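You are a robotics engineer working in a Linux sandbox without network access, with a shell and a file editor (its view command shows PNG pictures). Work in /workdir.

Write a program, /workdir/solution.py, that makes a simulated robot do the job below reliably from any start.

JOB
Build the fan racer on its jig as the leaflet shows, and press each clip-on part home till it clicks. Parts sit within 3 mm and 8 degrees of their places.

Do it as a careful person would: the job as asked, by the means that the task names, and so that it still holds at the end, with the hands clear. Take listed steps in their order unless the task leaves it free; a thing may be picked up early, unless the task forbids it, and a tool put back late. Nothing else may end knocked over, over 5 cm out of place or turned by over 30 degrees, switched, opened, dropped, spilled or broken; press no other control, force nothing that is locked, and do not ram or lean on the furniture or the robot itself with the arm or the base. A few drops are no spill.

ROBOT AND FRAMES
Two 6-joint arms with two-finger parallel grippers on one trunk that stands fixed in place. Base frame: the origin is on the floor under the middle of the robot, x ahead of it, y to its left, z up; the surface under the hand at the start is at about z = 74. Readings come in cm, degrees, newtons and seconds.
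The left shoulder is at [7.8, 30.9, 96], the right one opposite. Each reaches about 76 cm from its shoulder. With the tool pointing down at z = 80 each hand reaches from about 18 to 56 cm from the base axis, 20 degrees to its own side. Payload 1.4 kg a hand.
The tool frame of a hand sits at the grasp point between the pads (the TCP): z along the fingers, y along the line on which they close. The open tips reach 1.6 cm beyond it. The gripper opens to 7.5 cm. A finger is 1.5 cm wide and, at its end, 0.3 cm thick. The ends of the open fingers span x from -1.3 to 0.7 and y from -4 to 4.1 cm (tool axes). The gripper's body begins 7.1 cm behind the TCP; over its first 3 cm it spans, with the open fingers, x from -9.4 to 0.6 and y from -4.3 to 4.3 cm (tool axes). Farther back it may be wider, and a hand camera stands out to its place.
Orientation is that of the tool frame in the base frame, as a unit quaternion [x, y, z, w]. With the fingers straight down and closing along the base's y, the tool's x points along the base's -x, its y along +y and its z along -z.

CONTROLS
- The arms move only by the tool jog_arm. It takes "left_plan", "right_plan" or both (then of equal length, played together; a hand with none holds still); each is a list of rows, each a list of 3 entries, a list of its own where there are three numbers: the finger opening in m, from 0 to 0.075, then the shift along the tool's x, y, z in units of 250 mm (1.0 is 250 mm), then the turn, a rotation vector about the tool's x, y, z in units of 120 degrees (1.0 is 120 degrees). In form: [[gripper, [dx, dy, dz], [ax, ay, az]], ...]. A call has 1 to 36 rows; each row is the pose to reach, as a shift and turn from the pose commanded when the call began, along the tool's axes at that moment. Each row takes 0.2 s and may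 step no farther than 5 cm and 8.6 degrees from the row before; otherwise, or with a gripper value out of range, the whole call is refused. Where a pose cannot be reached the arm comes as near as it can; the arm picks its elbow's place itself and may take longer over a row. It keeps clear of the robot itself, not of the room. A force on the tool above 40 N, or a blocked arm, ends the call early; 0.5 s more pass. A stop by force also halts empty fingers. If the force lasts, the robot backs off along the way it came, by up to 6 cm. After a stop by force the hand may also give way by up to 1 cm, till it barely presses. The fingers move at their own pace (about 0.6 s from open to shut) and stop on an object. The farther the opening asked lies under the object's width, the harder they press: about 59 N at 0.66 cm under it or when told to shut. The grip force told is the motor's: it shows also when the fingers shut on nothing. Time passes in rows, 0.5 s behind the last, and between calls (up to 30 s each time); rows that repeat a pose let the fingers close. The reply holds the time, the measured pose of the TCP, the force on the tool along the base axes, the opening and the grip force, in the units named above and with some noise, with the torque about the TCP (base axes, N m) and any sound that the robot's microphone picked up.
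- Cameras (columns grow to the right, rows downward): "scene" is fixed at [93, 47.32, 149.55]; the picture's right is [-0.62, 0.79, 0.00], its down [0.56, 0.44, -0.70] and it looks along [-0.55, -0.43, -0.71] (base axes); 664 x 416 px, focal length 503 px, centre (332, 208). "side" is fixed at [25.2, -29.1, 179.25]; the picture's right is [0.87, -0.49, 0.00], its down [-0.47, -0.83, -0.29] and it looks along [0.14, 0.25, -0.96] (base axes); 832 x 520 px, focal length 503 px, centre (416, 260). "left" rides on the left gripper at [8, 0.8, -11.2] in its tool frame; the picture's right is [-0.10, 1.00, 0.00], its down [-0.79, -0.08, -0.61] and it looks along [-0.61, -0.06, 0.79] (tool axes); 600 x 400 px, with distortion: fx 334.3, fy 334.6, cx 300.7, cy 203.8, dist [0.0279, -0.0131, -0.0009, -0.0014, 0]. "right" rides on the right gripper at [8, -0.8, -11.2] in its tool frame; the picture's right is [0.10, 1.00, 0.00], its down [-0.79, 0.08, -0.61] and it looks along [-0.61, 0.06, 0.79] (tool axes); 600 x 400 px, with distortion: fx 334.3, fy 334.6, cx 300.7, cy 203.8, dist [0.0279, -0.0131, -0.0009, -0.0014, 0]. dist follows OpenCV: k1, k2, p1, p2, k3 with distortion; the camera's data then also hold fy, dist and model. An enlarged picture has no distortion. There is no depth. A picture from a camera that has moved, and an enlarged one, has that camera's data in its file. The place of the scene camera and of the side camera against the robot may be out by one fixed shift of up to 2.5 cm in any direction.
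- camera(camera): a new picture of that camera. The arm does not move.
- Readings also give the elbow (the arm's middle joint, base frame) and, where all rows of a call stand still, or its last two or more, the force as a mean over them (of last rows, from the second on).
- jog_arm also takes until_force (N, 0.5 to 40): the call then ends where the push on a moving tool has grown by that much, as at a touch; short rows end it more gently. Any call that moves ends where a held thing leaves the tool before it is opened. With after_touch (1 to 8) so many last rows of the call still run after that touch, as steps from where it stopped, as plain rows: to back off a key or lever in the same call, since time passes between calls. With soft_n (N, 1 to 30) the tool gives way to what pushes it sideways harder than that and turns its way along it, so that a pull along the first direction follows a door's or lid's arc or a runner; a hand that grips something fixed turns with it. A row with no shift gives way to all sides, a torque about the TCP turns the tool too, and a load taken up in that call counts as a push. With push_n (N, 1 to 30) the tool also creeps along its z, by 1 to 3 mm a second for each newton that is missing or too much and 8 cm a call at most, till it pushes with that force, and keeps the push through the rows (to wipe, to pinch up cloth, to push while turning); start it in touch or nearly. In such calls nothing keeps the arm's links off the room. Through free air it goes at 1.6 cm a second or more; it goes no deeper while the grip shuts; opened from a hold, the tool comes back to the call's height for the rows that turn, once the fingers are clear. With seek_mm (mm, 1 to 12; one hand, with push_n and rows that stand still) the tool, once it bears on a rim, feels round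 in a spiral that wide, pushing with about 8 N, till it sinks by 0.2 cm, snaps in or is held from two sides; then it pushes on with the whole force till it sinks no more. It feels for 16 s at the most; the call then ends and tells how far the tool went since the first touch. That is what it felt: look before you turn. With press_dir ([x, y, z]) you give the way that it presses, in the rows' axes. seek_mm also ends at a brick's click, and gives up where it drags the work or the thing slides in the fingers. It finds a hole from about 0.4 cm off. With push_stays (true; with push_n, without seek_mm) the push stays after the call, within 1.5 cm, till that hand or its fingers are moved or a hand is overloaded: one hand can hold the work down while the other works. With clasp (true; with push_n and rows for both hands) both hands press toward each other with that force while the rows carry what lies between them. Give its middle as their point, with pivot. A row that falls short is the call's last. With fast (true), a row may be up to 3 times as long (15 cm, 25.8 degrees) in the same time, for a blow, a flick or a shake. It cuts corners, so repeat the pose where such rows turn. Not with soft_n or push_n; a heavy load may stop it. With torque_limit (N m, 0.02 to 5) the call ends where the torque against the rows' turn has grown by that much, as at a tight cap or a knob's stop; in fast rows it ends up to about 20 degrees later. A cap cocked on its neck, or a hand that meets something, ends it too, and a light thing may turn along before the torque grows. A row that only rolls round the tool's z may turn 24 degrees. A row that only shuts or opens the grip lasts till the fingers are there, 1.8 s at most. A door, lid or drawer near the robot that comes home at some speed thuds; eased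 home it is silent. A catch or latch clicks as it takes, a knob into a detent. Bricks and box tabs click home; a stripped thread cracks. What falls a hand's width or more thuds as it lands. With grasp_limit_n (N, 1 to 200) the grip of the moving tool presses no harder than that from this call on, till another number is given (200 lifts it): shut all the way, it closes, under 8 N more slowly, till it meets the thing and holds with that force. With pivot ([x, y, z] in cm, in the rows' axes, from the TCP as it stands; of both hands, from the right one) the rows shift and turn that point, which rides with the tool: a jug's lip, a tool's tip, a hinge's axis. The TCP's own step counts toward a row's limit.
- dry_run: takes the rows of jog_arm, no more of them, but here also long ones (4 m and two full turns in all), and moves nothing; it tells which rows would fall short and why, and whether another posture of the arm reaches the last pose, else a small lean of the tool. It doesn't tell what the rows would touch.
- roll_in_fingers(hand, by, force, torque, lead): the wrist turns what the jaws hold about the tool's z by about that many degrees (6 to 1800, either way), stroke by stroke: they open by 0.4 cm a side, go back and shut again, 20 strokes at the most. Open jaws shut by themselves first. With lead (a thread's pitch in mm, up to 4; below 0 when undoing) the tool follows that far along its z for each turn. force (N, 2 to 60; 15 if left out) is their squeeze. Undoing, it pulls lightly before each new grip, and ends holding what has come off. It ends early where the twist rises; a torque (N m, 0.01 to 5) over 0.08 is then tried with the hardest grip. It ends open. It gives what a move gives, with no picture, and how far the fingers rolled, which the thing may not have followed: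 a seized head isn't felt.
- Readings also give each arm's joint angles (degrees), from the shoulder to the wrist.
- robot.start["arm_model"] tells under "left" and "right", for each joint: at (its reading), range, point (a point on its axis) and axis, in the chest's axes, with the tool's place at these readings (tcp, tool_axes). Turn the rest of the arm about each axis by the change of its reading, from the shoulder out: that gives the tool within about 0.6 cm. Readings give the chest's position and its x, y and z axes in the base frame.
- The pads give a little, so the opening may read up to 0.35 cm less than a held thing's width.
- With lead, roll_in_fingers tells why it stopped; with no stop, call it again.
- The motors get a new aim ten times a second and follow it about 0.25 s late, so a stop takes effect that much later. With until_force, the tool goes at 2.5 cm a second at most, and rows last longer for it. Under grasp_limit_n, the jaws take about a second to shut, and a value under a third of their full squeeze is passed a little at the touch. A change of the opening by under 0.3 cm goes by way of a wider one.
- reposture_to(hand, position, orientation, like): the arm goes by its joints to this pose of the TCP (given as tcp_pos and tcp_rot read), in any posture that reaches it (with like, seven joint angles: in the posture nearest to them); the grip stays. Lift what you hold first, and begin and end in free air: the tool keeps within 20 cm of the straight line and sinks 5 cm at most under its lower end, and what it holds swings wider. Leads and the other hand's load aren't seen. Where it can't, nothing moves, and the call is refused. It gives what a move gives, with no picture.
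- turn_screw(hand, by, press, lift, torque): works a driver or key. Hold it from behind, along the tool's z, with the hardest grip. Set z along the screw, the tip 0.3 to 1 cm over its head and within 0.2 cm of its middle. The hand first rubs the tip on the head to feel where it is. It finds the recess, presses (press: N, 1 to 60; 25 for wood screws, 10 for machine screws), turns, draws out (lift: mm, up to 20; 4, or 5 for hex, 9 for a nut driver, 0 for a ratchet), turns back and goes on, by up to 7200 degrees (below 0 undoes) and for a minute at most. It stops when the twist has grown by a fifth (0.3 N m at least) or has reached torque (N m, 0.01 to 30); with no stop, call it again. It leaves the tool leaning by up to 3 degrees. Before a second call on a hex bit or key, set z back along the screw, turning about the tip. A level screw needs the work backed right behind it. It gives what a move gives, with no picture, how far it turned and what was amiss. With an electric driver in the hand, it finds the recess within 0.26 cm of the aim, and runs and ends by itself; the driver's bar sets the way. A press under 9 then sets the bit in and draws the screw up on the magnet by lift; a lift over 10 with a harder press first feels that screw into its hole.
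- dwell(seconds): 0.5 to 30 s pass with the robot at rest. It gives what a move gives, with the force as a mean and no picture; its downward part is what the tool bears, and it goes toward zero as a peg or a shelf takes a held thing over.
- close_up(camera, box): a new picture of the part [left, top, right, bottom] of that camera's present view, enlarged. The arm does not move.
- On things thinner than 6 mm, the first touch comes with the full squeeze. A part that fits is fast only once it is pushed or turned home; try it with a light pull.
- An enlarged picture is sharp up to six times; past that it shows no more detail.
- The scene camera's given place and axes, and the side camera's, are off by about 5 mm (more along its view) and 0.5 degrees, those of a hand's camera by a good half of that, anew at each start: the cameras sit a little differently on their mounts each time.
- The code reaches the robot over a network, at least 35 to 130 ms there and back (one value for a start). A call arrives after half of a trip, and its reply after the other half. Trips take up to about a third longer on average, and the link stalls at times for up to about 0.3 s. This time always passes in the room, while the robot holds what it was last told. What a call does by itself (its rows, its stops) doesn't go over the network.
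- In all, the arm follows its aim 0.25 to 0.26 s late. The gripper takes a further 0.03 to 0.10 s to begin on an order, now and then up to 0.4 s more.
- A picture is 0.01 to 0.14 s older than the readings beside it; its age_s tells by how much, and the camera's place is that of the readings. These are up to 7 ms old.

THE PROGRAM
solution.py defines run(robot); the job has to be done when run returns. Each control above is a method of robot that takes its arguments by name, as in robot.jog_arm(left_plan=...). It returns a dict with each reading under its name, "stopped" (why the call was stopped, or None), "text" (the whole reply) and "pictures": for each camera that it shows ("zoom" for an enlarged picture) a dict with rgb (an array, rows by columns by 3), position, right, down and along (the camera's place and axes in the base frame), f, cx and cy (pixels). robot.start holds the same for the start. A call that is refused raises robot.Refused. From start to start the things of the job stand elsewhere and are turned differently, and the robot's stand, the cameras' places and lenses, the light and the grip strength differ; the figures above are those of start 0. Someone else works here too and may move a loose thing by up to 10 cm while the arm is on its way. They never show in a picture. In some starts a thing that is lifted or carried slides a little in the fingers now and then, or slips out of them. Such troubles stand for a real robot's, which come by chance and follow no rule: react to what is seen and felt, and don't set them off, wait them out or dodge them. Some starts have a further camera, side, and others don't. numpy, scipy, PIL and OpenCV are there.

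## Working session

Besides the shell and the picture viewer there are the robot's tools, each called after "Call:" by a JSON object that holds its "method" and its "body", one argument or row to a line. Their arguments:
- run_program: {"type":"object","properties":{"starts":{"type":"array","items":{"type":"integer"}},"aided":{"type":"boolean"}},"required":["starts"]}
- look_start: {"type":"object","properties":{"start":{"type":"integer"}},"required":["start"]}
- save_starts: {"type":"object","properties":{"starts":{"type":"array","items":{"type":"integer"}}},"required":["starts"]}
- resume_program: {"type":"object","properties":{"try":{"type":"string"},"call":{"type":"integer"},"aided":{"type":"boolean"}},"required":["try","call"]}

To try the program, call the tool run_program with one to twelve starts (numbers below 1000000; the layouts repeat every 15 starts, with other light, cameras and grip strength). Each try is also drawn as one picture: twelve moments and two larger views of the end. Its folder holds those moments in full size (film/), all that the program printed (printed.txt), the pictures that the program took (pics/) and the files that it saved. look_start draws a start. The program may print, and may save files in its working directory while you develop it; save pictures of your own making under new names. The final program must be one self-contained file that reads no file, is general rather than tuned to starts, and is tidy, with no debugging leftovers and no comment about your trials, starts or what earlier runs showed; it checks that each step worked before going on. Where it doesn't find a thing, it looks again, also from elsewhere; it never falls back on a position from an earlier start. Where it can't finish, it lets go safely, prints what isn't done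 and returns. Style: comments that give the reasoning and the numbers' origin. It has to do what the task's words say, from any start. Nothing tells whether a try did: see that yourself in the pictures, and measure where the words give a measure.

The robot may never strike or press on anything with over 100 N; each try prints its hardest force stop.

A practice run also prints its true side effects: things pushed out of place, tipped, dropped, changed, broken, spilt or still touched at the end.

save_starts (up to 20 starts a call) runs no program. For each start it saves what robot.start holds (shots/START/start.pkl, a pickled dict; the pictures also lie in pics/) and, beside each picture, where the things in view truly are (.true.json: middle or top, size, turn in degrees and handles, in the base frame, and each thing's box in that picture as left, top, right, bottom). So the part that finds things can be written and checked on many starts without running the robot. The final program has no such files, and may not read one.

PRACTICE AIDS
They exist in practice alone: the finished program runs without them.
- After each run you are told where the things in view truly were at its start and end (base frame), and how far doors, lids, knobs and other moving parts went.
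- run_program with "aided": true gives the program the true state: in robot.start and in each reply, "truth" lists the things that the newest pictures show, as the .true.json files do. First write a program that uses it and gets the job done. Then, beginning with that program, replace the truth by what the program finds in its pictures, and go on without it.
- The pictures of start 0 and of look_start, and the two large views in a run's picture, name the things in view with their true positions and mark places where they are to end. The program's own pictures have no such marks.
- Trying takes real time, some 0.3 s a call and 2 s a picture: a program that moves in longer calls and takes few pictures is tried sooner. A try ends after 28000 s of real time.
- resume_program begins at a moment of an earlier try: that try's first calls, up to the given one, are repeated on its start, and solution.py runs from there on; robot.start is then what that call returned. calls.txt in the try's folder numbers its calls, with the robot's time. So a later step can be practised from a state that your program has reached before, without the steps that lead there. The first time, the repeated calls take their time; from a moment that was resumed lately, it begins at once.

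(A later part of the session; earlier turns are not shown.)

```bash
cd /workdir && cat src/e_plan.py
```

```text
# ---------------------------------------------------------------------------------------------
# Planning: where there is room for the gripper, and how a part gets from where it lies to its seat.
# ---------------------------------------------------------------------------------------------
def finger_points():
    """Points on the fingers' edges and faces at an opening of 0, and how much of a further opening each
    goes along with. Near the tips they lie so close that no wall of the kit passes between them. A finger's
    hollow back is taken as filled."""
    points = []
    for depth in (0, 0.25, 0.5, 0.8, 1.1, 1.4, 1.8, 2.2, 2.7, 3.2, 3.8, 4.4, 5.1, 5.8, 6.6):
        back, inner, outer = (np.interp(depth, TIP - FINGER[::step, 0], FINGER[::step, k]) for k, step in ((1, 1), (2, 1), (3, 2)))
        points += [(x, inner, TIP - depth, 0) for x in np.linspace(back, 0.6, 2 if depth else 4)]
        points += [(x, outer, TIP - depth, 1) for x in np.linspace(back, 0.6, 3 if depth else 4)]
        points += [(x, 0.7 * outer, TIP - depth, 0.2) for x in np.linspace(back, 0.6, 2 if depth else 4) if depth < 1]
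    points = np.vstack([np.array(points) * (1, s, 1, 1) for s in BOTH])
    return points[:, :3], points[:, 3]


def bulk_points():
    """Points on the gripper's body, the wrist behind it, and the camera with its rod."""
    body = [(x, y, z) for x, y, z in product(np.linspace(-9.4, 0.7, 7), np.linspace(-4.8, 4.8, 7), (-6.9, -9, -11))
            if z > -7 or x in (-9.4, 0.7) or abs(y) > 4.7]
    wrist = [(4.5 * np.cos(a) - WRIST_TO_TCP[0], 4.5 * np.sin(a), z) for a in np.arange(10) * np.pi / 5 for z in (-14, -17, -21)]
    camera = [(8.3 + x, y, z - 11.5) for x, z in ((1.5, 0), (0, 1.5), (-1.5, 0), (0, -1.5)) for y in (-1.8, 0, 1.8)]
    return np.array(body + wrist + camera + [(x, 0, -11) for x in (2, 3.5, 5)])


FINGER_POINTS, OUTER = finger_points()
BULK_POINTS = bulk_points()
SIGHT_POINTS = np.linspace((1.5, 0, -1), (7, 0, -9.5), 16)       # from near the fingertips to the camera, whose view is to be free


class Space:
    """A map of the heights of some things in hundredths of a cm, kept once for each of some margins around them."""
    CELL, XS, YS = 0.1, np.arange(5, 90, 0.1), np.arange(-66, 66, 0.1)
    MARGINS = np.array([0, 0.1, 0.2, 0.3, 0.5, 0.9, 2.0])

    def __init__(self, solids):
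        top = np.zeros((len(self.XS), len(self.YS)), np.float32)
        for shape, T in solids:
            np.maximum(top, skyline(shape, T, self.XS, self.YS), out=top)
        self.layers = [np.round(100 * top).astype(np.int16)]
        for more in np.diff(self.MARGINS):
            disc = cv2.getStructuringElement(cv2.MORPH_ELLIPSE, (2 * round(more / self.CELL) + 1,) * 2)
            self.layers.append(cv2.dilate(self.layers[-1], disc) + np.int16(round(60 * more)))

    def cells(self, points):
        rows, columns = (np.clip((points[..., k] - line[0]) / self.CELL + 0.5, 0, len(line) - 1).astype(np.int32)
                         for k, line in enumerate((self.XS, self.YS)))
        return rows * len(self.YS) + columns

    def height(self, points, layer=0):
        return self.layers[layer].take(self.cells(points)) / np.float32(100)

    def clearance(self, points, layer):
        """How high the lowest of each set of points is over that layer."""
        return (points[..., 2] - self.height(points, layer)).min(-1)

    def level(self, points, layers):
        """How many of these layers each set of points is above."""
        cells, left, count = self.cells(points), np.arange(len(points)), np.zeros(len(points), int)
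        for layer in layers:
            left = left[(100 * points[left, :, 2] > self.layers[layer].take(cells[left])).all(-1)]
            count[left] += 1
        return count


def gripper_points(tools, widths, spare):
    """The points of the fingers, from where they hold to spare outside that, and of the bulk, at some tool poses."""
    tools = tools.astype(np.float32)
    fingers = np.tile(FINGER_POINTS.astype(np.float32), (len(tools), 1, 1))
    fingers[..., 1] += np.sign(FINGER_POINTS[:, 1]) * (np.reshape(widths, (-1, 1)) / 2 + spare * OUTER)
    return [p @ tools[:, :3, :3].swapaxes(1, 2) + tools[:, None, :3, 3] for p in (fingers, BULK_POINTS.astype(np.float32))]


def stance_costs(arm, space, tools, widths, spare, away):
    """What speaks against each of some tool poses (inf where it can't be taken). The fingers must have room
    to open by spare, and the tool to stand off by away (in the world's axes)."""
    costs, widths = np.full(len(tools), np.inf), np.broadcast_to(widths, len(tools))
    chosen = np.flatnonzero(tools[:, 2, 2] < 0)
    off = tools[chosen].copy()
    off[:, :3, 3] += np.broadcast_to(away, (len(tools), 3))[chosen]
    joints, joints_off = arm.flex.angles(tools[chosen]), arm.flex.angles(off)
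    joints, joints_off = (j - arm.flex.values[:6] for j in (joints, joints_off))
    left = np.minimum(leeway(joints), leeway(joints_off) + 2)
    wrist = tools[chosen, :3, 3] - tools[chosen, :3, :3] @ WRIST_TO_TCP
    fine = (left > 2) & (wrist[:, 1] * SIDES[arm.side] > -18)       # farther over, it would meet the other arm
    for T in arm.barred:
        fine &= (norm(tools[chosen, :3, 3] - T[:3, 3], axis=1) > 7) | ((tools[chosen, :3, :3] * T[:3, :3]).sum((1, 2)) < 2.95)
    near = fine & (tools[chosen, 0, 3] < 42)
    fine[near] = np.minimum(own_room(arm.side, joints[near]), own_room(arm.side, joints_off[near])) > 0
    chosen, left, elbow = chosen[fine], left[fine], joints[fine, 2]
    # The pose may yet have to be corrected by some degrees, a stretched arm is hard to steer, and a leaning
    # tool gives its camera a grazing view.
    costs[chosen] = 1.5 * np.exp(-(left - 2) / 5) + 2.5 * np.exp(-(elbow - 35) / 12)
    costs[chosen] += 3 * (1 + tools[chosen, 2, 2]) + 4 * np.maximum(-tools[chosen, 2, 0] - 0.5, 0)
    for some in np.array_split(chosen, len(chosen) // 500 + 1):
        fingers, bulk = gripper_points(tools[some], widths[some], spare)
        costs[some] += np.array([np.inf, 7, 3.5, 1.5, 0.5, 0])[space.level(fingers, range(5))]
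        costs[some] += np.array([np.inf, 4, 1, 0])[space.level(bulk, (4, 5, 6))]
        costs[some] += 5 * (space.clearance(SIGHT_POINTS @ tools[some, :3, :3].swapaxes(1, 2) + tools[some, None, :3, 3], 0) < 0)
    return costs


def pinch_grasps(pieces, frame, low, high, slack, dislike):
    """All grasps on the two faces of a part that lie at the heights low and high in some frame: for each
    the tool's pose in the part's frame, the middle of the pads' touch, the width, its weakness and its family."""
    cell, corners = 0.1, apply(frame, pieces.hull)
    us, vs = (np.arange(c.min() - 2.45, c.max() + 2.5, cell) for c in corners.T[:2])
    top, bottom = skyline(pieces, frame, us, vs), -skyline(pieces, np.diag([1, 1, -1, 1]) @ frame, us, vs)
    faces = ((np.abs(top - high) < slack) & (np.abs(bottom - low) < slack)).astype(np.float32)
    blocked = ((top > high + 0.07) | (bottom < low - 0.07)).astype(np.float32)
    grid = np.stack(np.meshgrid(us, vs, indexing="ij"), -1)
    offsets = np.stack(np.mgrid[-70:71, -70:71], -1) * cell
    total = lambda image, mask: cv2.filter2D(image, -1, mask.astype(np.float32), borderType=cv2.BORDER_CONSTANT)
    found = []
    for angle, flip in product(rad(np.arange(0, 360, 6)), BOTH):
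        z = np.array([np.cos(angle), np.sin(angle), 0])
        R = np.array([np.cross(flip * EZ, z), flip * EZ, z]).T
        x, depth = offsets @ R[:2, 0], -offsets @ z[:2]
        outline = lambda grown: (depth > -grown) & (x < 0.6 + grown) & (x > -0.58 - 0.9 * depth - 1.3 * grown)
        pad = (outline(-0.15) & (x > -0.9) & (depth < 2.6))[42:-42, 42:-42]
        count = total(faces, pad)
        good = (count > 3.5) & (total(blocked, outline(0.15)) + total(faces, outline(0) & (depth > 3.2)) < 0.5)
        for step in range(2, 9):
            rows, columns = (step * k for k in np.nonzero(good[::step, ::step]))
            if len(rows) <= 70:
                break
        count = count[rows, columns]
        u, v, squares = (total(faces * np.float32(g), pad)[rows, columns] / count for g in (grid[..., 0], grid[..., 1], (grid ** 2).sum(-1)))
        # A wide patch of touch keeps the part from turning between the pads, and a large one forgives a miss.
        # One that lies only along the pads' rims may squirt the part away.
        weakness = 0.6 / np.sqrt(np.maximum(squares - u * u - v * v, 0.004)) + 0.4 / (cell * np.sqrt(count)) + dislike
        weakness += 4 * np.exp(-total(faces, pad & outline(-0.4)[42:-42, 42:-42])[rows, columns] / 3)
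        for tip, middle, weak in zip(grid[rows, columns], zip(u, v), weakness):
            tool = pose(R, np.r_[tip, (low + high) / 2] - TIP * z)
            if ((corners - tool[:3, 3]) @ z).min() > -6:        # nothing reaches the gripper's body
                found.append((inv(frame) @ tool, apply(inv(frame), (*middle, (low + high) / 2)), high - low, weak, angle + 7 * flip + 20 * high))
    return found


def propeller_grasps():
    """The propeller has no two faces to pinch. It is held at three points of its rim: one finger on a blade's
    tip, the other across the two other blades, for which the fingers lean till their slanting edges lie nearly flat.
    On its post they reach well under the blades; should it lie on the mat, they can only skim that."""
    found = []
    for way, tilt, heel, weakness in [(way, tilt, -0.1, 2) for way in BOTH for tilt in (36, 40, 44)] + [(1, 42, 0.1, 6), (1, 43, 0.12, 6)]:
        frame = turn(EZ, 8 - 2 * way)       # its x runs from the one finger to the other
        z = np.array([0, way * np.sin(rad(tilt)), -np.cos(rad(tilt))])
        x = np.array([0, way * np.cos(rad(tilt)), np.sin(rad(tilt))])
        rise = 4.2 * np.tan(rad(48 - tilt))
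        corner = np.array([-0.6, 1.98 * way, heel if heel > 0 else min(heel, (0.5 if way > 0 else -0.1) - rise)])
        tool = pose(np.array([x, np.cross(z, x), z]).T, corner + 0.58 * x - TIP * z)
        found.append((frame @ tool, np.array([0, 0, 0.5]), 5.5, weakness, 100 * way + tilt))
    return found


def touches(shape, axes):
    """The poses, with some given axes in a shape's frame, in which the shut fingertips come down on its top;
    the points that they touch; and what speaks against each: a slope or a brink, and a lever to tip it."""
    line, spots = np.arange(-14, 14, 0.05), np.arange(-2.4, 2.5, 0.2)
    top, cross = np.maximum(skyline(shape, np.eye(4), line, line), -20), cv2.getStructuringElement(cv2.MORPH_CROSS, (3, 3))
    tips = np.vstack([list(product(np.linspace(-0.58, 0.6, 9), np.linspace(-0.3, 0.3, 5), [TIP])), FINGER_POINTS]) - TIP * EZ
    found = [(np.zeros((0, 4, 4)), np.zeros((0, 3)), np.zeros(0))]
    for R in axes:
        points = (tips @ R.T).astype(np.float32)
        rows, columns = (np.round((spots[:, None] + points[:, k] - line[0]) / 0.05).astype(int) for k in (0, 1))
        lifts = top[rows[:, None], columns] - points[:, 2]
        lift = lifts.max(-1)
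        middles, bearing = np.dstack([*np.meshgrid(spots, spots, indexing="ij"), lift]), lifts > lift[..., None] - 0.04
        touched = middles + bearing.astype(np.float32) @ points / bearing.sum(-1, keepdims=True)
        doubt = 12 * np.maximum(cv2.dilate(lift, cross) - lift, lift - cv2.erode(lift, cross)) + 1.5 * norm(touched[..., :2], axis=-1)
        good = (doubt < 7) & (lift > 0)
        tools = np.tile(pose(R), (good.sum(), 1, 1))
        tools[:, :3, 3] = middles[good] - TIP * R[:, 2]
        found.append((tools, touched[good], doubt[good]))
    return [np.concatenate(column) for column in zip(*found)]


class Grasps:
    """The grasps of one kind of part, as arrays."""

    def __init__(self, kind):
        found = [grasp for pinch in KINDS[kind].pinches for grasp in pinch_grasps(FELT_SHAPES[kind], *pinch)] or propeller_grasps()
        self.tool, self.touch, self.width, self.weakness, family = (np.array(column, float) for column in zip(*found))
        self.family, self.alike = np.unique(family, return_inverse=True)[1], KINDS[kind].alike

    def blame(self, number):
        """A grasp that has failed would fail again, and so would those that come from within 15 degrees of it."""
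        axes = (self.alike @ self.tool[number])[:, :3]
        like = (self.tool[:, :3, 2] @ axes[..., 2].T > 0.965) & (np.abs(self.tool[:, :3, 1] @ axes[..., 1].T) > 0.9)
        self.weakness += 2 * like.any(1)

    def best(self, costs, count):
        """The cheapest few grasps of each family, i.e. of each way to come at a pair of faces."""
        order = np.lexsort((costs, self.family))
        rank = np.arange(len(order)) - np.searchsorted(self.family[order], self.family[order])
        return order[(rank < count) & np.isfinite(costs[order])]


def resting(shape, down):
    """The direction in a shape that ends up pointing down when it is let go with this one down."""
    planes = ConvexHull(shape.hull).equations
    weights = shape.skin[2].sum(0)
    depths = -planes @ np.r_[weights @ shape.skin[0] / weights.sum(), 1]
    for _ in range(12):     # it tips onto the facet that is under its middle, again and again
        down = planes[(planes[:, :3] @ down / depths).argmax(), :3]
    return down


def stances(arm, space, poses, alike, tools, widths, spare, away=None):
    """For each pose of a part and each grasp: the cost, and the number of the part's best look-alike.
    The tool stands off by away, or else 4 cm back."""
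    frames, costs = (poses[:, None] @ alike).reshape(-1, 1, 4, 4), []
    for some in np.array_split(frames, min(len(frames) * len(tools) // 10000 + 1, len(frames))):
        world = (some @ tools).reshape(-1, 4, 4)
        off = 4 * world[:, :3, :3] @ BACK if away is None else away
        costs.append(stance_costs(arm, space, world, np.broadcast_to(widths, (len(some), len(tools))).ravel(), spare, off))
    costs = np.concatenate(costs).reshape(len(poses), len(alike), len(tools))
    return costs.min(1), costs.argmin(1)


class Route:
    """The ways of one part to its seat. Where no grasp suits both the place where it lies and the seat,
    it is set down on the mat in between, turned or righted, and taken anew by either hand.
    With some points to keep from, it is only to be put aside. With askew, it is gripped as if it lay turned
    by that much, and the fingers, opened wider, are left to turn it their way."""
    DETOUR, TAKING_SPARE, PUTTING_SPARE = 4.0, 0.3, 0.15

    def __init__(self, arms, space, mat, part, grasps, seat, keep_from=(), askew=None):
        self.arms, self.space, self.mat, self.part, self.seat, self.keep_from = arms, space, mat, part, seat, keep_from
        self.kind, self.grasps, self.askew = KINDS[part.kind], grasps, askew
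        self.lying, self.spare = (part.node.T, self.TAKING_SPARE) if askew is None else (part.node.T @ askew, 0.7)
        g = self.grasps
        self.taking = {arm: self.takes(arm, self.lying[None], g.tool, g.width, self.spare)[0][0] + g.weakness for arm in arms}
        self.seating = {arm: self.seats(arm, g.tool, g.width, g.touch)[0] + g.weakness for arm in arms}
        self.few = np.unique(np.concatenate([g.best(c, 1) for c in (g.weakness, *self.taking.values(), *self.seating.values())]))

    def takes(self, arm, poses, tools, widths, spare=TAKING_SPARE):
        return stances(arm, self.space, poses, self.kind.alike, tools, widths, spare)

    def puts(self, arm, poses, tools, widths):
        return stances(arm, self.space, poses, self.kind.alike, tools, widths, self.PUTTING_SPARE, 3 * EZ)

    def seats(self, arm, tools, widths, touches):
        """The cost of seating the part with each of some grasps, and its pose then. Where the fingers have no room to
        go all the way, any part can be let go 3 mm short and be pressed home afterwards. A part that is held off its
        middle tends to tip as it is pressed, and one that is held high is aimed badly."""
        kind = self.kind
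        endings = list(product(enumerate(kind.leans), ((0, 0), (kind.drop, 2) if kind.drop else (0.3, 8))))
        goals = np.array([self.seat @ lean for (_, lean), _ in endings])
        stops = goals @ [shift(0, 0, short) for _, (short, _) in endings]
        costs, spins = stances(arm, self.space, stops, kind.spins, tools, widths, self.PUTTING_SPARE, 3 * self.seat[:3, 2])
        costs += [[4 * (leant > 0) + dislike] for (leant, _), (_, dislike) in endings]
        leverage = norm(touches[:, :2], axis=1) * (0.6 if kind.clips else 0.2) + 0.15 * np.abs(touches[:, 2])
        return costs.min(0) + leverage, goals[costs.argmin(0)] @ kind.spins[np.choose(costs.argmin(0), spins)]

    def spots(self, count):
        """Some well spread places on the mat with room around them, as near as may be to both arms."""
        space, size = self.space, norm(self.part.shape.hull[:, :2], axis=1).max()
        free = cv2.distanceTransform((np.abs(space.layers[0] / 100 - MAT_Z) < 0.1).astype(np.uint8), cv2.DIST_L2, 5).ravel() * space.CELL
        places = apply(self.mat, [(x, y, 0) for x in np.arange(-13, 14) for y in np.arange(-34, 35)])
        room = free[space.cells(places)] - size
        merit = np.where(room > 0.8, np.minimum(room, 3.5) - 0.1 * np.abs(places[:, 0] - 40) - 0.05 * np.abs(places[:, 1]), -np.inf)
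        for point in self.keep_from:
            merit[norm(places - point, axis=1) < 13] = -np.inf
        found = []
        while len(found) < count and np.isfinite(merit.max()):
            found.append(places[merit.argmax()])
            merit[norm(places - found[-1], axis=1) < 7] = -np.inf
        return found

    def postures(self):
        """The ways for the part to lie in between, each with the ways to be let go so that it falls that way.
        One regrasp turns it by a quarter at most, so from its back it goes by way of a side."""
        shape, down = self.part.shape, -self.part.node.T[2, :3]
        if down[2] < -0.7:
            return [(np.eye(4), [np.eye(4)])]
        downs = [-EZ]
        for start in [down] + [s * axis for axis in (EX, EY) for s in BOTH if down[2] > 0.5]:
            if all(np.max(self.kind.alike[:, :3, :3] @ resting(shape, start) @ other) < 0.9 for other in downs):
                downs.append(resting(shape, start))
        found = []
        for side in downs:
            lying = pose(aligning(side, -EZ))
            leans = [turn(axis, 13 * s) @ lying for axis in (EX, EY) for s in BOTH
                     if resting(shape, -(turn(axis, 16 * s) @ lying)[2, :3]) @ side > 0.98]
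            found.append((lying, [lying] + leans * bool(side @ down < 0.7)))
        return found

    @cached_property
    def rests(self):
        """Poses to let the part go in, the cost of going on from each, and that of going by one with each of the few grasps."""
        hull, g, postures = self.part.shape.hull, self.grasps, self.postures()
        stand = lambda T: shift(0, 0, -apply(T, hull)[:, 2].min()) @ T
        lying, let_go, falls_to, risks = [], [], [], []
        for spot, (posture, leans) in product(self.spots(6 if len(postures) < 3 else 3), postures):
            for yaw in turns(EZ, 12)[:max(12 // ((posture @ self.kind.alike @ inv(posture))[:, 2, 2] > 0.99).sum(), 1)]:
                let_go += [shift(*spot) @ yaw @ stand(lean) for lean in leans]
                falls_to += [len(lying)] * len(leans)
                risks += [self.DETOUR] + [self.DETOUR + 2] * (len(leans) - 1)
                lying.append(shift(*spot) @ yaw @ stand(posture))
        lying, let_go = np.reshape(lying, (-1, 4, 4)), np.reshape(let_go, (-1, 4, 4))
        few = g.tool[self.few], g.width[self.few]
        taking = {arm: self.takes(arm, lying, *few)[0] + g.weakness[self.few] for arm in self.arms}
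        putting = {arm: self.puts(arm, let_go, *few)[0] for arm in self.arms}
        via = dict.fromkeys(self.arms, np.inf)
        for _ in range(len(postures) + 1):
            values = np.min([(taking[arm] + np.minimum(self.seating[arm][self.few], via[arm])).min(1) for arm in self.arms], 0)
            values = np.minimum(values, 60)[falls_to] + risks       # a dead end is still a place to put it
            via = {arm: (putting[arm] + values[:, None]).min(0, initial=np.inf) for arm in self.arms}
        return let_go, values, via

    @cached_property
    def start(self):
        """The best way to take the part up: the cost of the whole way, the arm and the grasp's number."""
        totals = {arm: self.taking[arm] + (np.inf if len(self.keep_from) else self.seating[arm]) for arm in self.arms}
        least = sum(min(c.min() for c in costs.values()) for costs in (self.taking, self.seating))
        if np.isfinite([c.min() for c in self.taking.values()]).any() and not min(c.min() for c in totals.values()) < least + self.DETOUR + 2:
            for arm, total in totals.items():
                total[self.few] = np.minimum(total[self.few], self.taking[arm][self.few] + self.rests[2][arm])
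        arm = min(totals, key=lambda a: totals[a].min())
        return totals[arm].min(), arm, totals[arm].argmin()

    @property
    def direct(self):
        cost, arm, number = self.start
        return np.isclose(cost, self.taking[arm][number] + self.seating[arm][number])

    @cached_property
    def facing(self):
        """The look-alike of the lying part that this grasp goes for."""
        _, arm, number = self.start
        return self.kind.alike[self.takes(arm, self.lying[None], self.grasps.tool[[number]], self.grasps.width[number], self.spare)[1].item()]

    @property
    def first_stance(self):
        return self.lying @ self.facing @ self.grasps.tool[self.start[2]]

    def goal(self, arm, tool, number, to_seat=True):
        """Where to bring the part when a grasp has the tool at this pose in it: its pose there, and whether
        that is the seat. None if there is no place for it."""
        g = self.grasps
        cost, seat = (a[0] for a in self.seats(arm, tool[None], g.width[number], g.touch[[number]]))
        cost = cost + g.weakness[number] if to_seat and not len(self.keep_from) else np.inf
        if not cost < min(c.min() for c in self.seating.values()) + self.DETOUR + 3:
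            let_go, values, _ = self.rests
            costs, alike = (a[:, 0] for a in self.puts(arm, let_go, tool[None], g.width[number]))
            if (costs + values).min(initial=np.inf) + 1 + self.DETOUR * self.part.detours < cost:
                best = (costs + values).argmin()
                return let_go[best] @ self.kind.alike[alike[best]], False
        return (seat, True) if np.isfinite(cost) else None
```

```bash
cd /workdir && sed -n 28,110p runs/029_start36/log.txt | cut -c1-260
```

```text
  in [ 0.05 -0.05] h0.61 h0.62 (0.04,-0.04) F0:0.03,0.06,0.60 F3:0.01,0.08,0.66 F6:0.01,0.10,0.69 miss 70
  in [-0.1  -0.15] h0.62 h0.57 (0.06,-0.05) F0:-0.08,-0.09,0.64 F3:-0.10,-0.08,0.71 F6:-0.10,-0.06,0.76 miss 72
  in [0.15 0.1 ] h0.59 h0.54 (0.05,-0.05) F0:0.17,0.13,0.71 F3:0.16,0.17,0.77 F6:0.16,0.18,0.79 miss 74
  in [-0.15  0.15] h0.57 h0.53 (-0.06,-0.04) F0:-0.19,0.06,0.77 F3:-0.20,0.08,0.85 F6:-0.23,0.13,0.89 miss 76
  in [ 0.15 -0.2 ] h0.55 h0.56 (0.00,-0.01) F0:0.14,-0.20,0.78 F3:0.13,-0.19,0.85 F6:0.13,-0.16,0.88 miss 78
 h0.65 open +1.21 jump -0.01,-0.02,-0.03 set down at [-5. -9.  0.] tilt 0 sup 0.73 0.1,-0.1,0.3° -0.13,-0.06,0.00 80
 take right cost 7.0 w 2.79/5.1 weak 2.0 tilt 30 [0.71 0.01 0] [0.73 0.01 0] g2.76/12 g2.71/56 off 0.06 sup 0.58 in hand -1.1,-0.3,-0.2° 0.01,-0.11,-0.05 83
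 h0.55  in [0. 0.] h0.51 h0.49 (0.02,0.07) F0:0.01,0.07,0.74 F3:-0.00,0.04,0.79 F6:-0.00,-0.01,0.82 miss 86
  in [ 0.  -0.1] h0.50 h0.47 (-0.03,0.08) F0:-0.04,0.06,0.76 F3:-0.03,0.02,0.81 F6:-0.03,-0.02,0.82 miss 88
  in [0.15 0.  ] h0.44 h0.46 (0.04,0.13) h0.45 (-0.02,-0.06) F0:0.13,-0.08,0.75 F3:0.16,-0.13,0.83 F6:0.15,-0.15,0.82 miss 91
  in [-0.2  -0.05] h0.46 h0.43 (-0.05,0.04) F0:-0.24,-0.07,0.72 F3:-0.23,-0.16,0.75 F6:-0.26,-0.17,0.78 miss 93
  in [0.  0.2] h0.41 h0.47 (0.09,-0.03) h0.40 (-0.04,-0.06) F0:0.02,0.00,0.70 F3:0.07,-0.08,0.72 F6:0.05,-0.11,0.76 miss 96
  in [ 0.   -0.25] h0.51 h0.51 (-0.03,0.10) h0.57 (0.04,-0.06) F0:-0.06,-0.12,0.66 F3:-0.04,-0.16,0.73 F6:-0.03,-0.22,0.77 miss 99
 h0.60 open +1.21 jump -0.01,-0.03,-0.03 set down at [-5. -9.  0.] tilt 0 sup 0.67 -0.0,0.1,0.8° -0.14,-0.13,0.00 101
 take right cost 8.6 w 2.79/5.1 weak 3.7 tilt 12 [0.69 0.01 0] [0.68 0.01 0] g2.78/12 g2.74/56 off 0.14 sup 0.62 in hand 1.2,-0.2,0.1° -0.01,-0.09,0.05 104
 h0.62  in [0. 0.] h0.58 h0.59 (-0.03,0.02) F0:-0.05,0.06,0.67 F3:-0.05,0.13,0.72 F6:-0.07,0.14,0.77 miss 107
  in [ 0.05 -0.05] h0.59 h0.56 (0.03,0.04) F0:0.07,0.07,0.65 F3:0.04,0.10,0.70 F6:0.05,0.14,0.72 miss 109
  in [-0.15 -0.1 ] h0.59 h0.60 (0.01,-0.08) F0:-0.17,-0.07,0.67 F3:-0.19,-0.03,0.73 F6:-0.20,-0.04,0.77 miss 111
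  in [ 0.15 -0.1 ] h0.57 h0.56 (-0.06,-0.03) F0:0.04,0.07,0.70 F3:0.03,0.09,0.77 F6:0.04,0.11,0.80 miss 113
  in [-0.1  0.2] h0.46 h0.45 (-0.00,-0.08) F0:-0.12,0.25,0.76 F3:-0.13,0.29,0.84 F6:-0.17,0.30,0.87 miss 115
  in [ 0.   -0.25] h0.58 h0.55 (-0.07,0.02) F0:-0.10,-0.12,0.67 F3:-0.11,-0.05,0.74 F6:-0.17,-0.07,0.78 miss 117
 h0.67 open +1.21 jump -0.01,-0.01,-0.04 set down at [-5. -9.  0.] tilt 0 sup 0.72 0.1,0.0,0.5° -0.25,-0.13,-0.00 119
 take right cost 11.0 w 2.79/5.1 weak 4.0 tilt 30 [0.72 0.01 0] [0.73 0.01 0] g2.78/12 g2.74/56 off 0.13 sup 0.58 in hand -0.8,0.1,0.3° 0.01,-0.07,0.05 122
 h0.57  in [0. 0.] h0.47 h0.43 (-0.07,-0.08) h0.47 (0.08,0.08) h0.43 (-0.01,0.08) F0:-0.01,0.04,0.73 F3:-0.00,-0.01,0.82 F6:0.02,-0.06,0.83 miss 127
  in [ 0.05 -0.05] h0.54 h0.41 (0.01,0.17) h0.53 (0.02,0.02) F0:0.08,-0.05,0.72 F3:0.04,-0.11,0.77 F6:0.04,-0.15,0.82 miss 130
  in [-0.15  0.  ] h0.55 h0.46 (-0.10,-0.01) h0.45 (0.15,0.04) h0.45 (-0.00,-0.01) F0:-0.14,-0.06,0.69 F3:-0.14,-0.13,0.74 F6:-0.14,-0.20,0.75 miss 134
  in [0.05 0.2 ] h0.43 h0.42 (-0.03,0.02) F0:0.08,0.10,0.69 F3:0.10,0.01,0.75 F6:0.11,-0.03,0.78 miss 136
  in [ 0.   -0.25] h0.48 h0.46 (-0.02,0.10) h0.45 (0.04,-0.06) F0:-0.03,-0.06,0.68 F3:-0.05,-0.10,0.78 F6:-0.06,-0.15,0.83 miss 139
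  in [ 0.25 -0.05] h0.51 h0.50 (-0.03,0.04) F0:0.25,-0.10,0.71 F3:0.25,-0.16,0.76 F6:0.23,-0.20,0.81 miss 141
 h0.57 open +1.21 jump -0.05,-0.20,0.24 set down at [-5. -9.  0.] tilt 0 sup 0.68 -0.1,0.2,0.1° -0.02,0.00,-0.00 143
 take right cost 12.6 w 2.79/5.1 weak 5.7 tilt 12 [0.68 0.00 0] [0.71 0.02 0] g2.78/12 g2.74/56 off 0.08 sup 0.63 in hand 1.2,0.0,-0.1° -0.01,-0.05,-0.00 146
 h0.66  in [0. 0.] h0.55 h0.58 (-0.07,-0.01) F0:-0.04,0.00,0.66 F3:-0.07,0.07,0.72 F6:-0.10,0.07,0.76 miss 149
  in [0.05 0.  ] h0.59 h0.59 (0.02,-0.11) h0.58 (0.01,-0.08) F0:0.05,-0.01,0.61 F3:0.05,-0.02,0.73 F6:0.02,0.05,0.73 miss 152
  in [-0.15  0.05] h0.55 h0.61 (0.03,0.01) F0:-0.20,0.14,0.65 F3:-0.21,0.18,0.71 F6:-0.23,0.15,0.76 miss 154
  in [ 0.  -0.2] h0.59 h0.59 (0.04,-0.09) h0.59 (-0.10,-0.05) h0.55 (0.05,0.06) F0:-0.02,0.05,0.67 F3:-0.06,0.06,0.74 F6:-0.08,0.11,0.76 miss 158
  in [0.15 0.15] h0.57 h0.52 (-0.07,-0.05) F0:0.10,0.22,0.75 F3:0.10,0.25,0.82 F6:0.07,0.25,0.85 miss 160
  in [ 0.2  -0.15] h0.60 h0.61 (-0.01,-0.02) F0:0.17,-0.04,0.66 F3:0.15,0.02,0.70 F6:0.13,0.00,0.72 miss 162
 h0.68 open +1.21 jump -0.02,0.00,-0.03 set down at [-11.   7.   0.] tilt 0 sup 0.73 0.1,-0.2,0.4° -0.19,-0.07,0.00 164
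 take right cost 13.0 w 2.79/5.1 weak 3.8 tilt 48 [0.68 0.01 0] [0.68 0.04 0] g2.76/13 g2.69/55 off 0.06 sup 0.37 in hand 2.3,0.2,0.0° 0.01,0.14,0.16 167
   (way short by 2.7)
 h0.41  in [0. 0.] h0.22 h0.20 (0.08,0.05) h0.20 (0.02,0.01) F0:0.03,0.19,0.62 F3:-0.06,0.10,0.66 F6:-0.07,0.02,0.70 miss 171
  in [ 0.   -0.05] h0.26 SLID 0.16 -0.7,0.0,-0.1° -0.01,0.04,0.45 172
 h0.20 (0.08,0.01) F0:0.11,-0.05,0.26 F3:0.11,-0.12,0.28 F6:0.12,-0.20,0.25 F10:0.16,-0.37,0.17 miss 173
  in [-0.15  0.  ] h0.33 h0.32 (0.07,0.07) h0.37 (0.05,-0.03) F0:-0.04,-0.10,0.23 F3:-0.06,-0.17,0.23 F6:-0.07,-0.27,0.27 F10:-0.01,-0.44,0.15 miss 176
  in [0.15 0.1 ] h0.33 h0.26 (-0.00,-0.01) F0:0.22,-0.06,0.11 F3:0.17,-0.17,0.11 F6:0.16,-0.19,0.15 F10:0.22,-0.34,0.13 miss 178
  in [-0.15  0.15] h0.29 h0.32 (0.05,-0.02) F0:-0.04,-0.02,0.16 F3:-0.06,-0.07,0.15 F6:-0.06,-0.13,0.17 F10:-0.04,-0.30,0.14 miss 180
  in [-0.05 -0.25] h0.33 h0.33 (-0.04,0.09) h0.40 (-0.03,0.07) F0:-0.12,-0.21,0.16 F3:-0.16,-0.30,0.17 F6:-0.17,-0.36,0.18 F10:-0.10,-0.48,0.16 miss 183
 h0.24 SLID 0.19 12.2,-0.3,-0.8° -0.02,-0.45,-0.64 184
 h0.45 open +1.21 jump 0.01,-0.01,-0.00 set down at [-5. 11.  0.] tilt 0 sup 0.60 0.0,-0.4,-1.2° -0.13,-0.17,0.01 186
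 take right cost 15.1 w 2.79/5.1 weak 6.0 tilt 30 [0.71 0.02 0] [0.73 0.02 0] g2.76/10 g2.69/57 off 0.17 sup 0.59 in hand -0.4,0.3,-0.4° 0.02,0.15,-0.09 189
 h0.56  in [0. 0.] h0.49 h0.46 (-0.01,0.01) F0:-0.00,-0.07,0.68 F3:0.01,-0.11,0.78 F6:-0.03,-0.18,0.77 miss 192
  in [0.  0.1] h0.49 h0.47 (0.05,-0.00) F0:0.03,0.00,0.68 F3:0.05,-0.05,0.76 F6:0.06,-0.09,0.79 miss 194
  in [-0.15 -0.05] h0.54 h0.44 (0.02,0.06) F0:-0.11,-0.04,0.73 F3:-0.09,-0.09,0.81 F6:-0.08,-0.14,0.84 miss 196
  in [ 0.2  -0.05] h0.52 h0.48 (-0.00,-0.01) F0:0.20,-0.08,0.67 F3:0.22,-0.12,0.78 F6:0.23,-0.17,0.77 miss 198
  in [-0.05  0.2 ] h0.47 h0.46 (-0.02,-0.03) F0:-0.03,0.11,0.69 F3:-0.01,0.02,0.78 F6:-0.01,-0.00,0.83 miss 200
  in [ 0.   -0.25] h0.50 h0.54 (-0.04,-0.03) F0:-0.12,0.02,0.75 F3:-0.13,-0.02,0.83 F6:-0.10,-0.08,0.83 miss 202
 h0.63 open +1.21 jump -0.03,0.02,-0.01 set down at [-5. -9.  0.] tilt 0 sup 0.72 0.0,-0.1,0.4° -0.19,-0.10,0.00 204
 take right cost 16.5 w 2.80/5.1 weak 5.7 tilt 0 [0.74 0.02 0] [0.74 0.03 0] g2.76/12 g2.69/56 off 0.11 sup 0.79 in hand 0.5,1.1,0.1° -0.11,-0.00,-0.07 207
 h0.80 (not direct after all) open +1.21 jump -0.02,-0.04,0.05 set down at [-5. -9.  0.] tilt 0 sup 0.76 0.1,0.0,0.3° -0.04,-0.19,0.01 209
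 take right cost 16.6 w 2.79/5.1 weak 7.7 tilt 12 [0.74 0.02 0] [0.74 0.01 0] g2.78/12 g2.74/56 off 0.12 sup 0.65 in hand -0.5,-0.7,0.5° -0.02,-0.21,-0.01 212
 h0.62  in [0. 0.] h0.61 h0.61 (-0.04,-0.00) F0:-0.06,0.11,0.72 F3:-0.07,0.11,0.76 F6:-0.12,0.10,0.80 miss 215
  in [ 0.05 -0.05] h0.62 h0.59 (-0.04,-0.01) F0:0.03,0.06,0.68 F3:0.03,0.09,0.78 F6:0.01,0.10,0.81 miss 217
  in [-0.15 -0.1 ] h0.59 h0.53 (-0.05,-0.02) F0:-0.17,-0.05,0.69 F3:-0.20,-0.02,0.77 F6:-0.22,-0.01,0.76 miss 219
  in [0.2 0. ] h0.56 h0.61 (0.02,-0.06) F0:0.17,0.10,0.74 F3:0.16,0.13,0.78 F6:0.14,0.14,0.81 miss 221
  in [ 0.05 -0.25] h0.59 h0.61 (-0.03,-0.06) F0:-0.03,-0.05,0.70 F3:-0.05,-0.01,0.76 F6:-0.04,-0.04,0.81 miss 223
  in [-0.1  0.2] h0.51 h0.51 (0.02,0.03) F0:-0.07,0.25,0.72 F3:-0.08,0.27,0.81 F6:-0.12,0.30,0.83 miss 225
 h0.48 open +1.21 jump 0.06,-0.03,-0.04 set down at [-11.   7.   0.] tilt 0 sup 0.25 -0.3,0.0,3.6° -0.31,-0.14,0.01 227
   (way short by 4.2)
   LOST fin [-7.92  1.03  3.62]
 inspect keeper 6 views sup 0.49 margin 0.02 at [-11.3   6.7   1. ] tilt 10 233
survey 13: 5 views [('fin', [-6.0, 3.0])] missing []
 take right cost 16.1 w 2.79/5.1 weak 5.8 tilt 38 [0.63 0.04 1] [0.62 0.06 1] g2.76/12 g2.69/56 off 0.16 sup 0.47 in hand 0.1,-0.8,-0.3° -0.02,-0.11,0.01 241
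 h0.61  in [0. 0.] h0.32 (noslid 0.25>0.27 0.12 6) h0.25 (0.09,0.06) h0.21 (-0.10,0.03) h0.22 (-0.00,0.04) <snap jog_arm t=1527.5> F0:0.03,0.04,0.05 HOME 246
 open +0.61 jump 0.11,-0.02,0.03 end 0.63 accept 0.08 0.9 0.9,-0.0,0.2° 0.00,-0.07,0.04 247
 TRUE | keep -10.48,0.48,0.80 t0 y89.0 | keep 0.52,0.48,0.80 t0 y-89.0
END cpu 113.164914917
```

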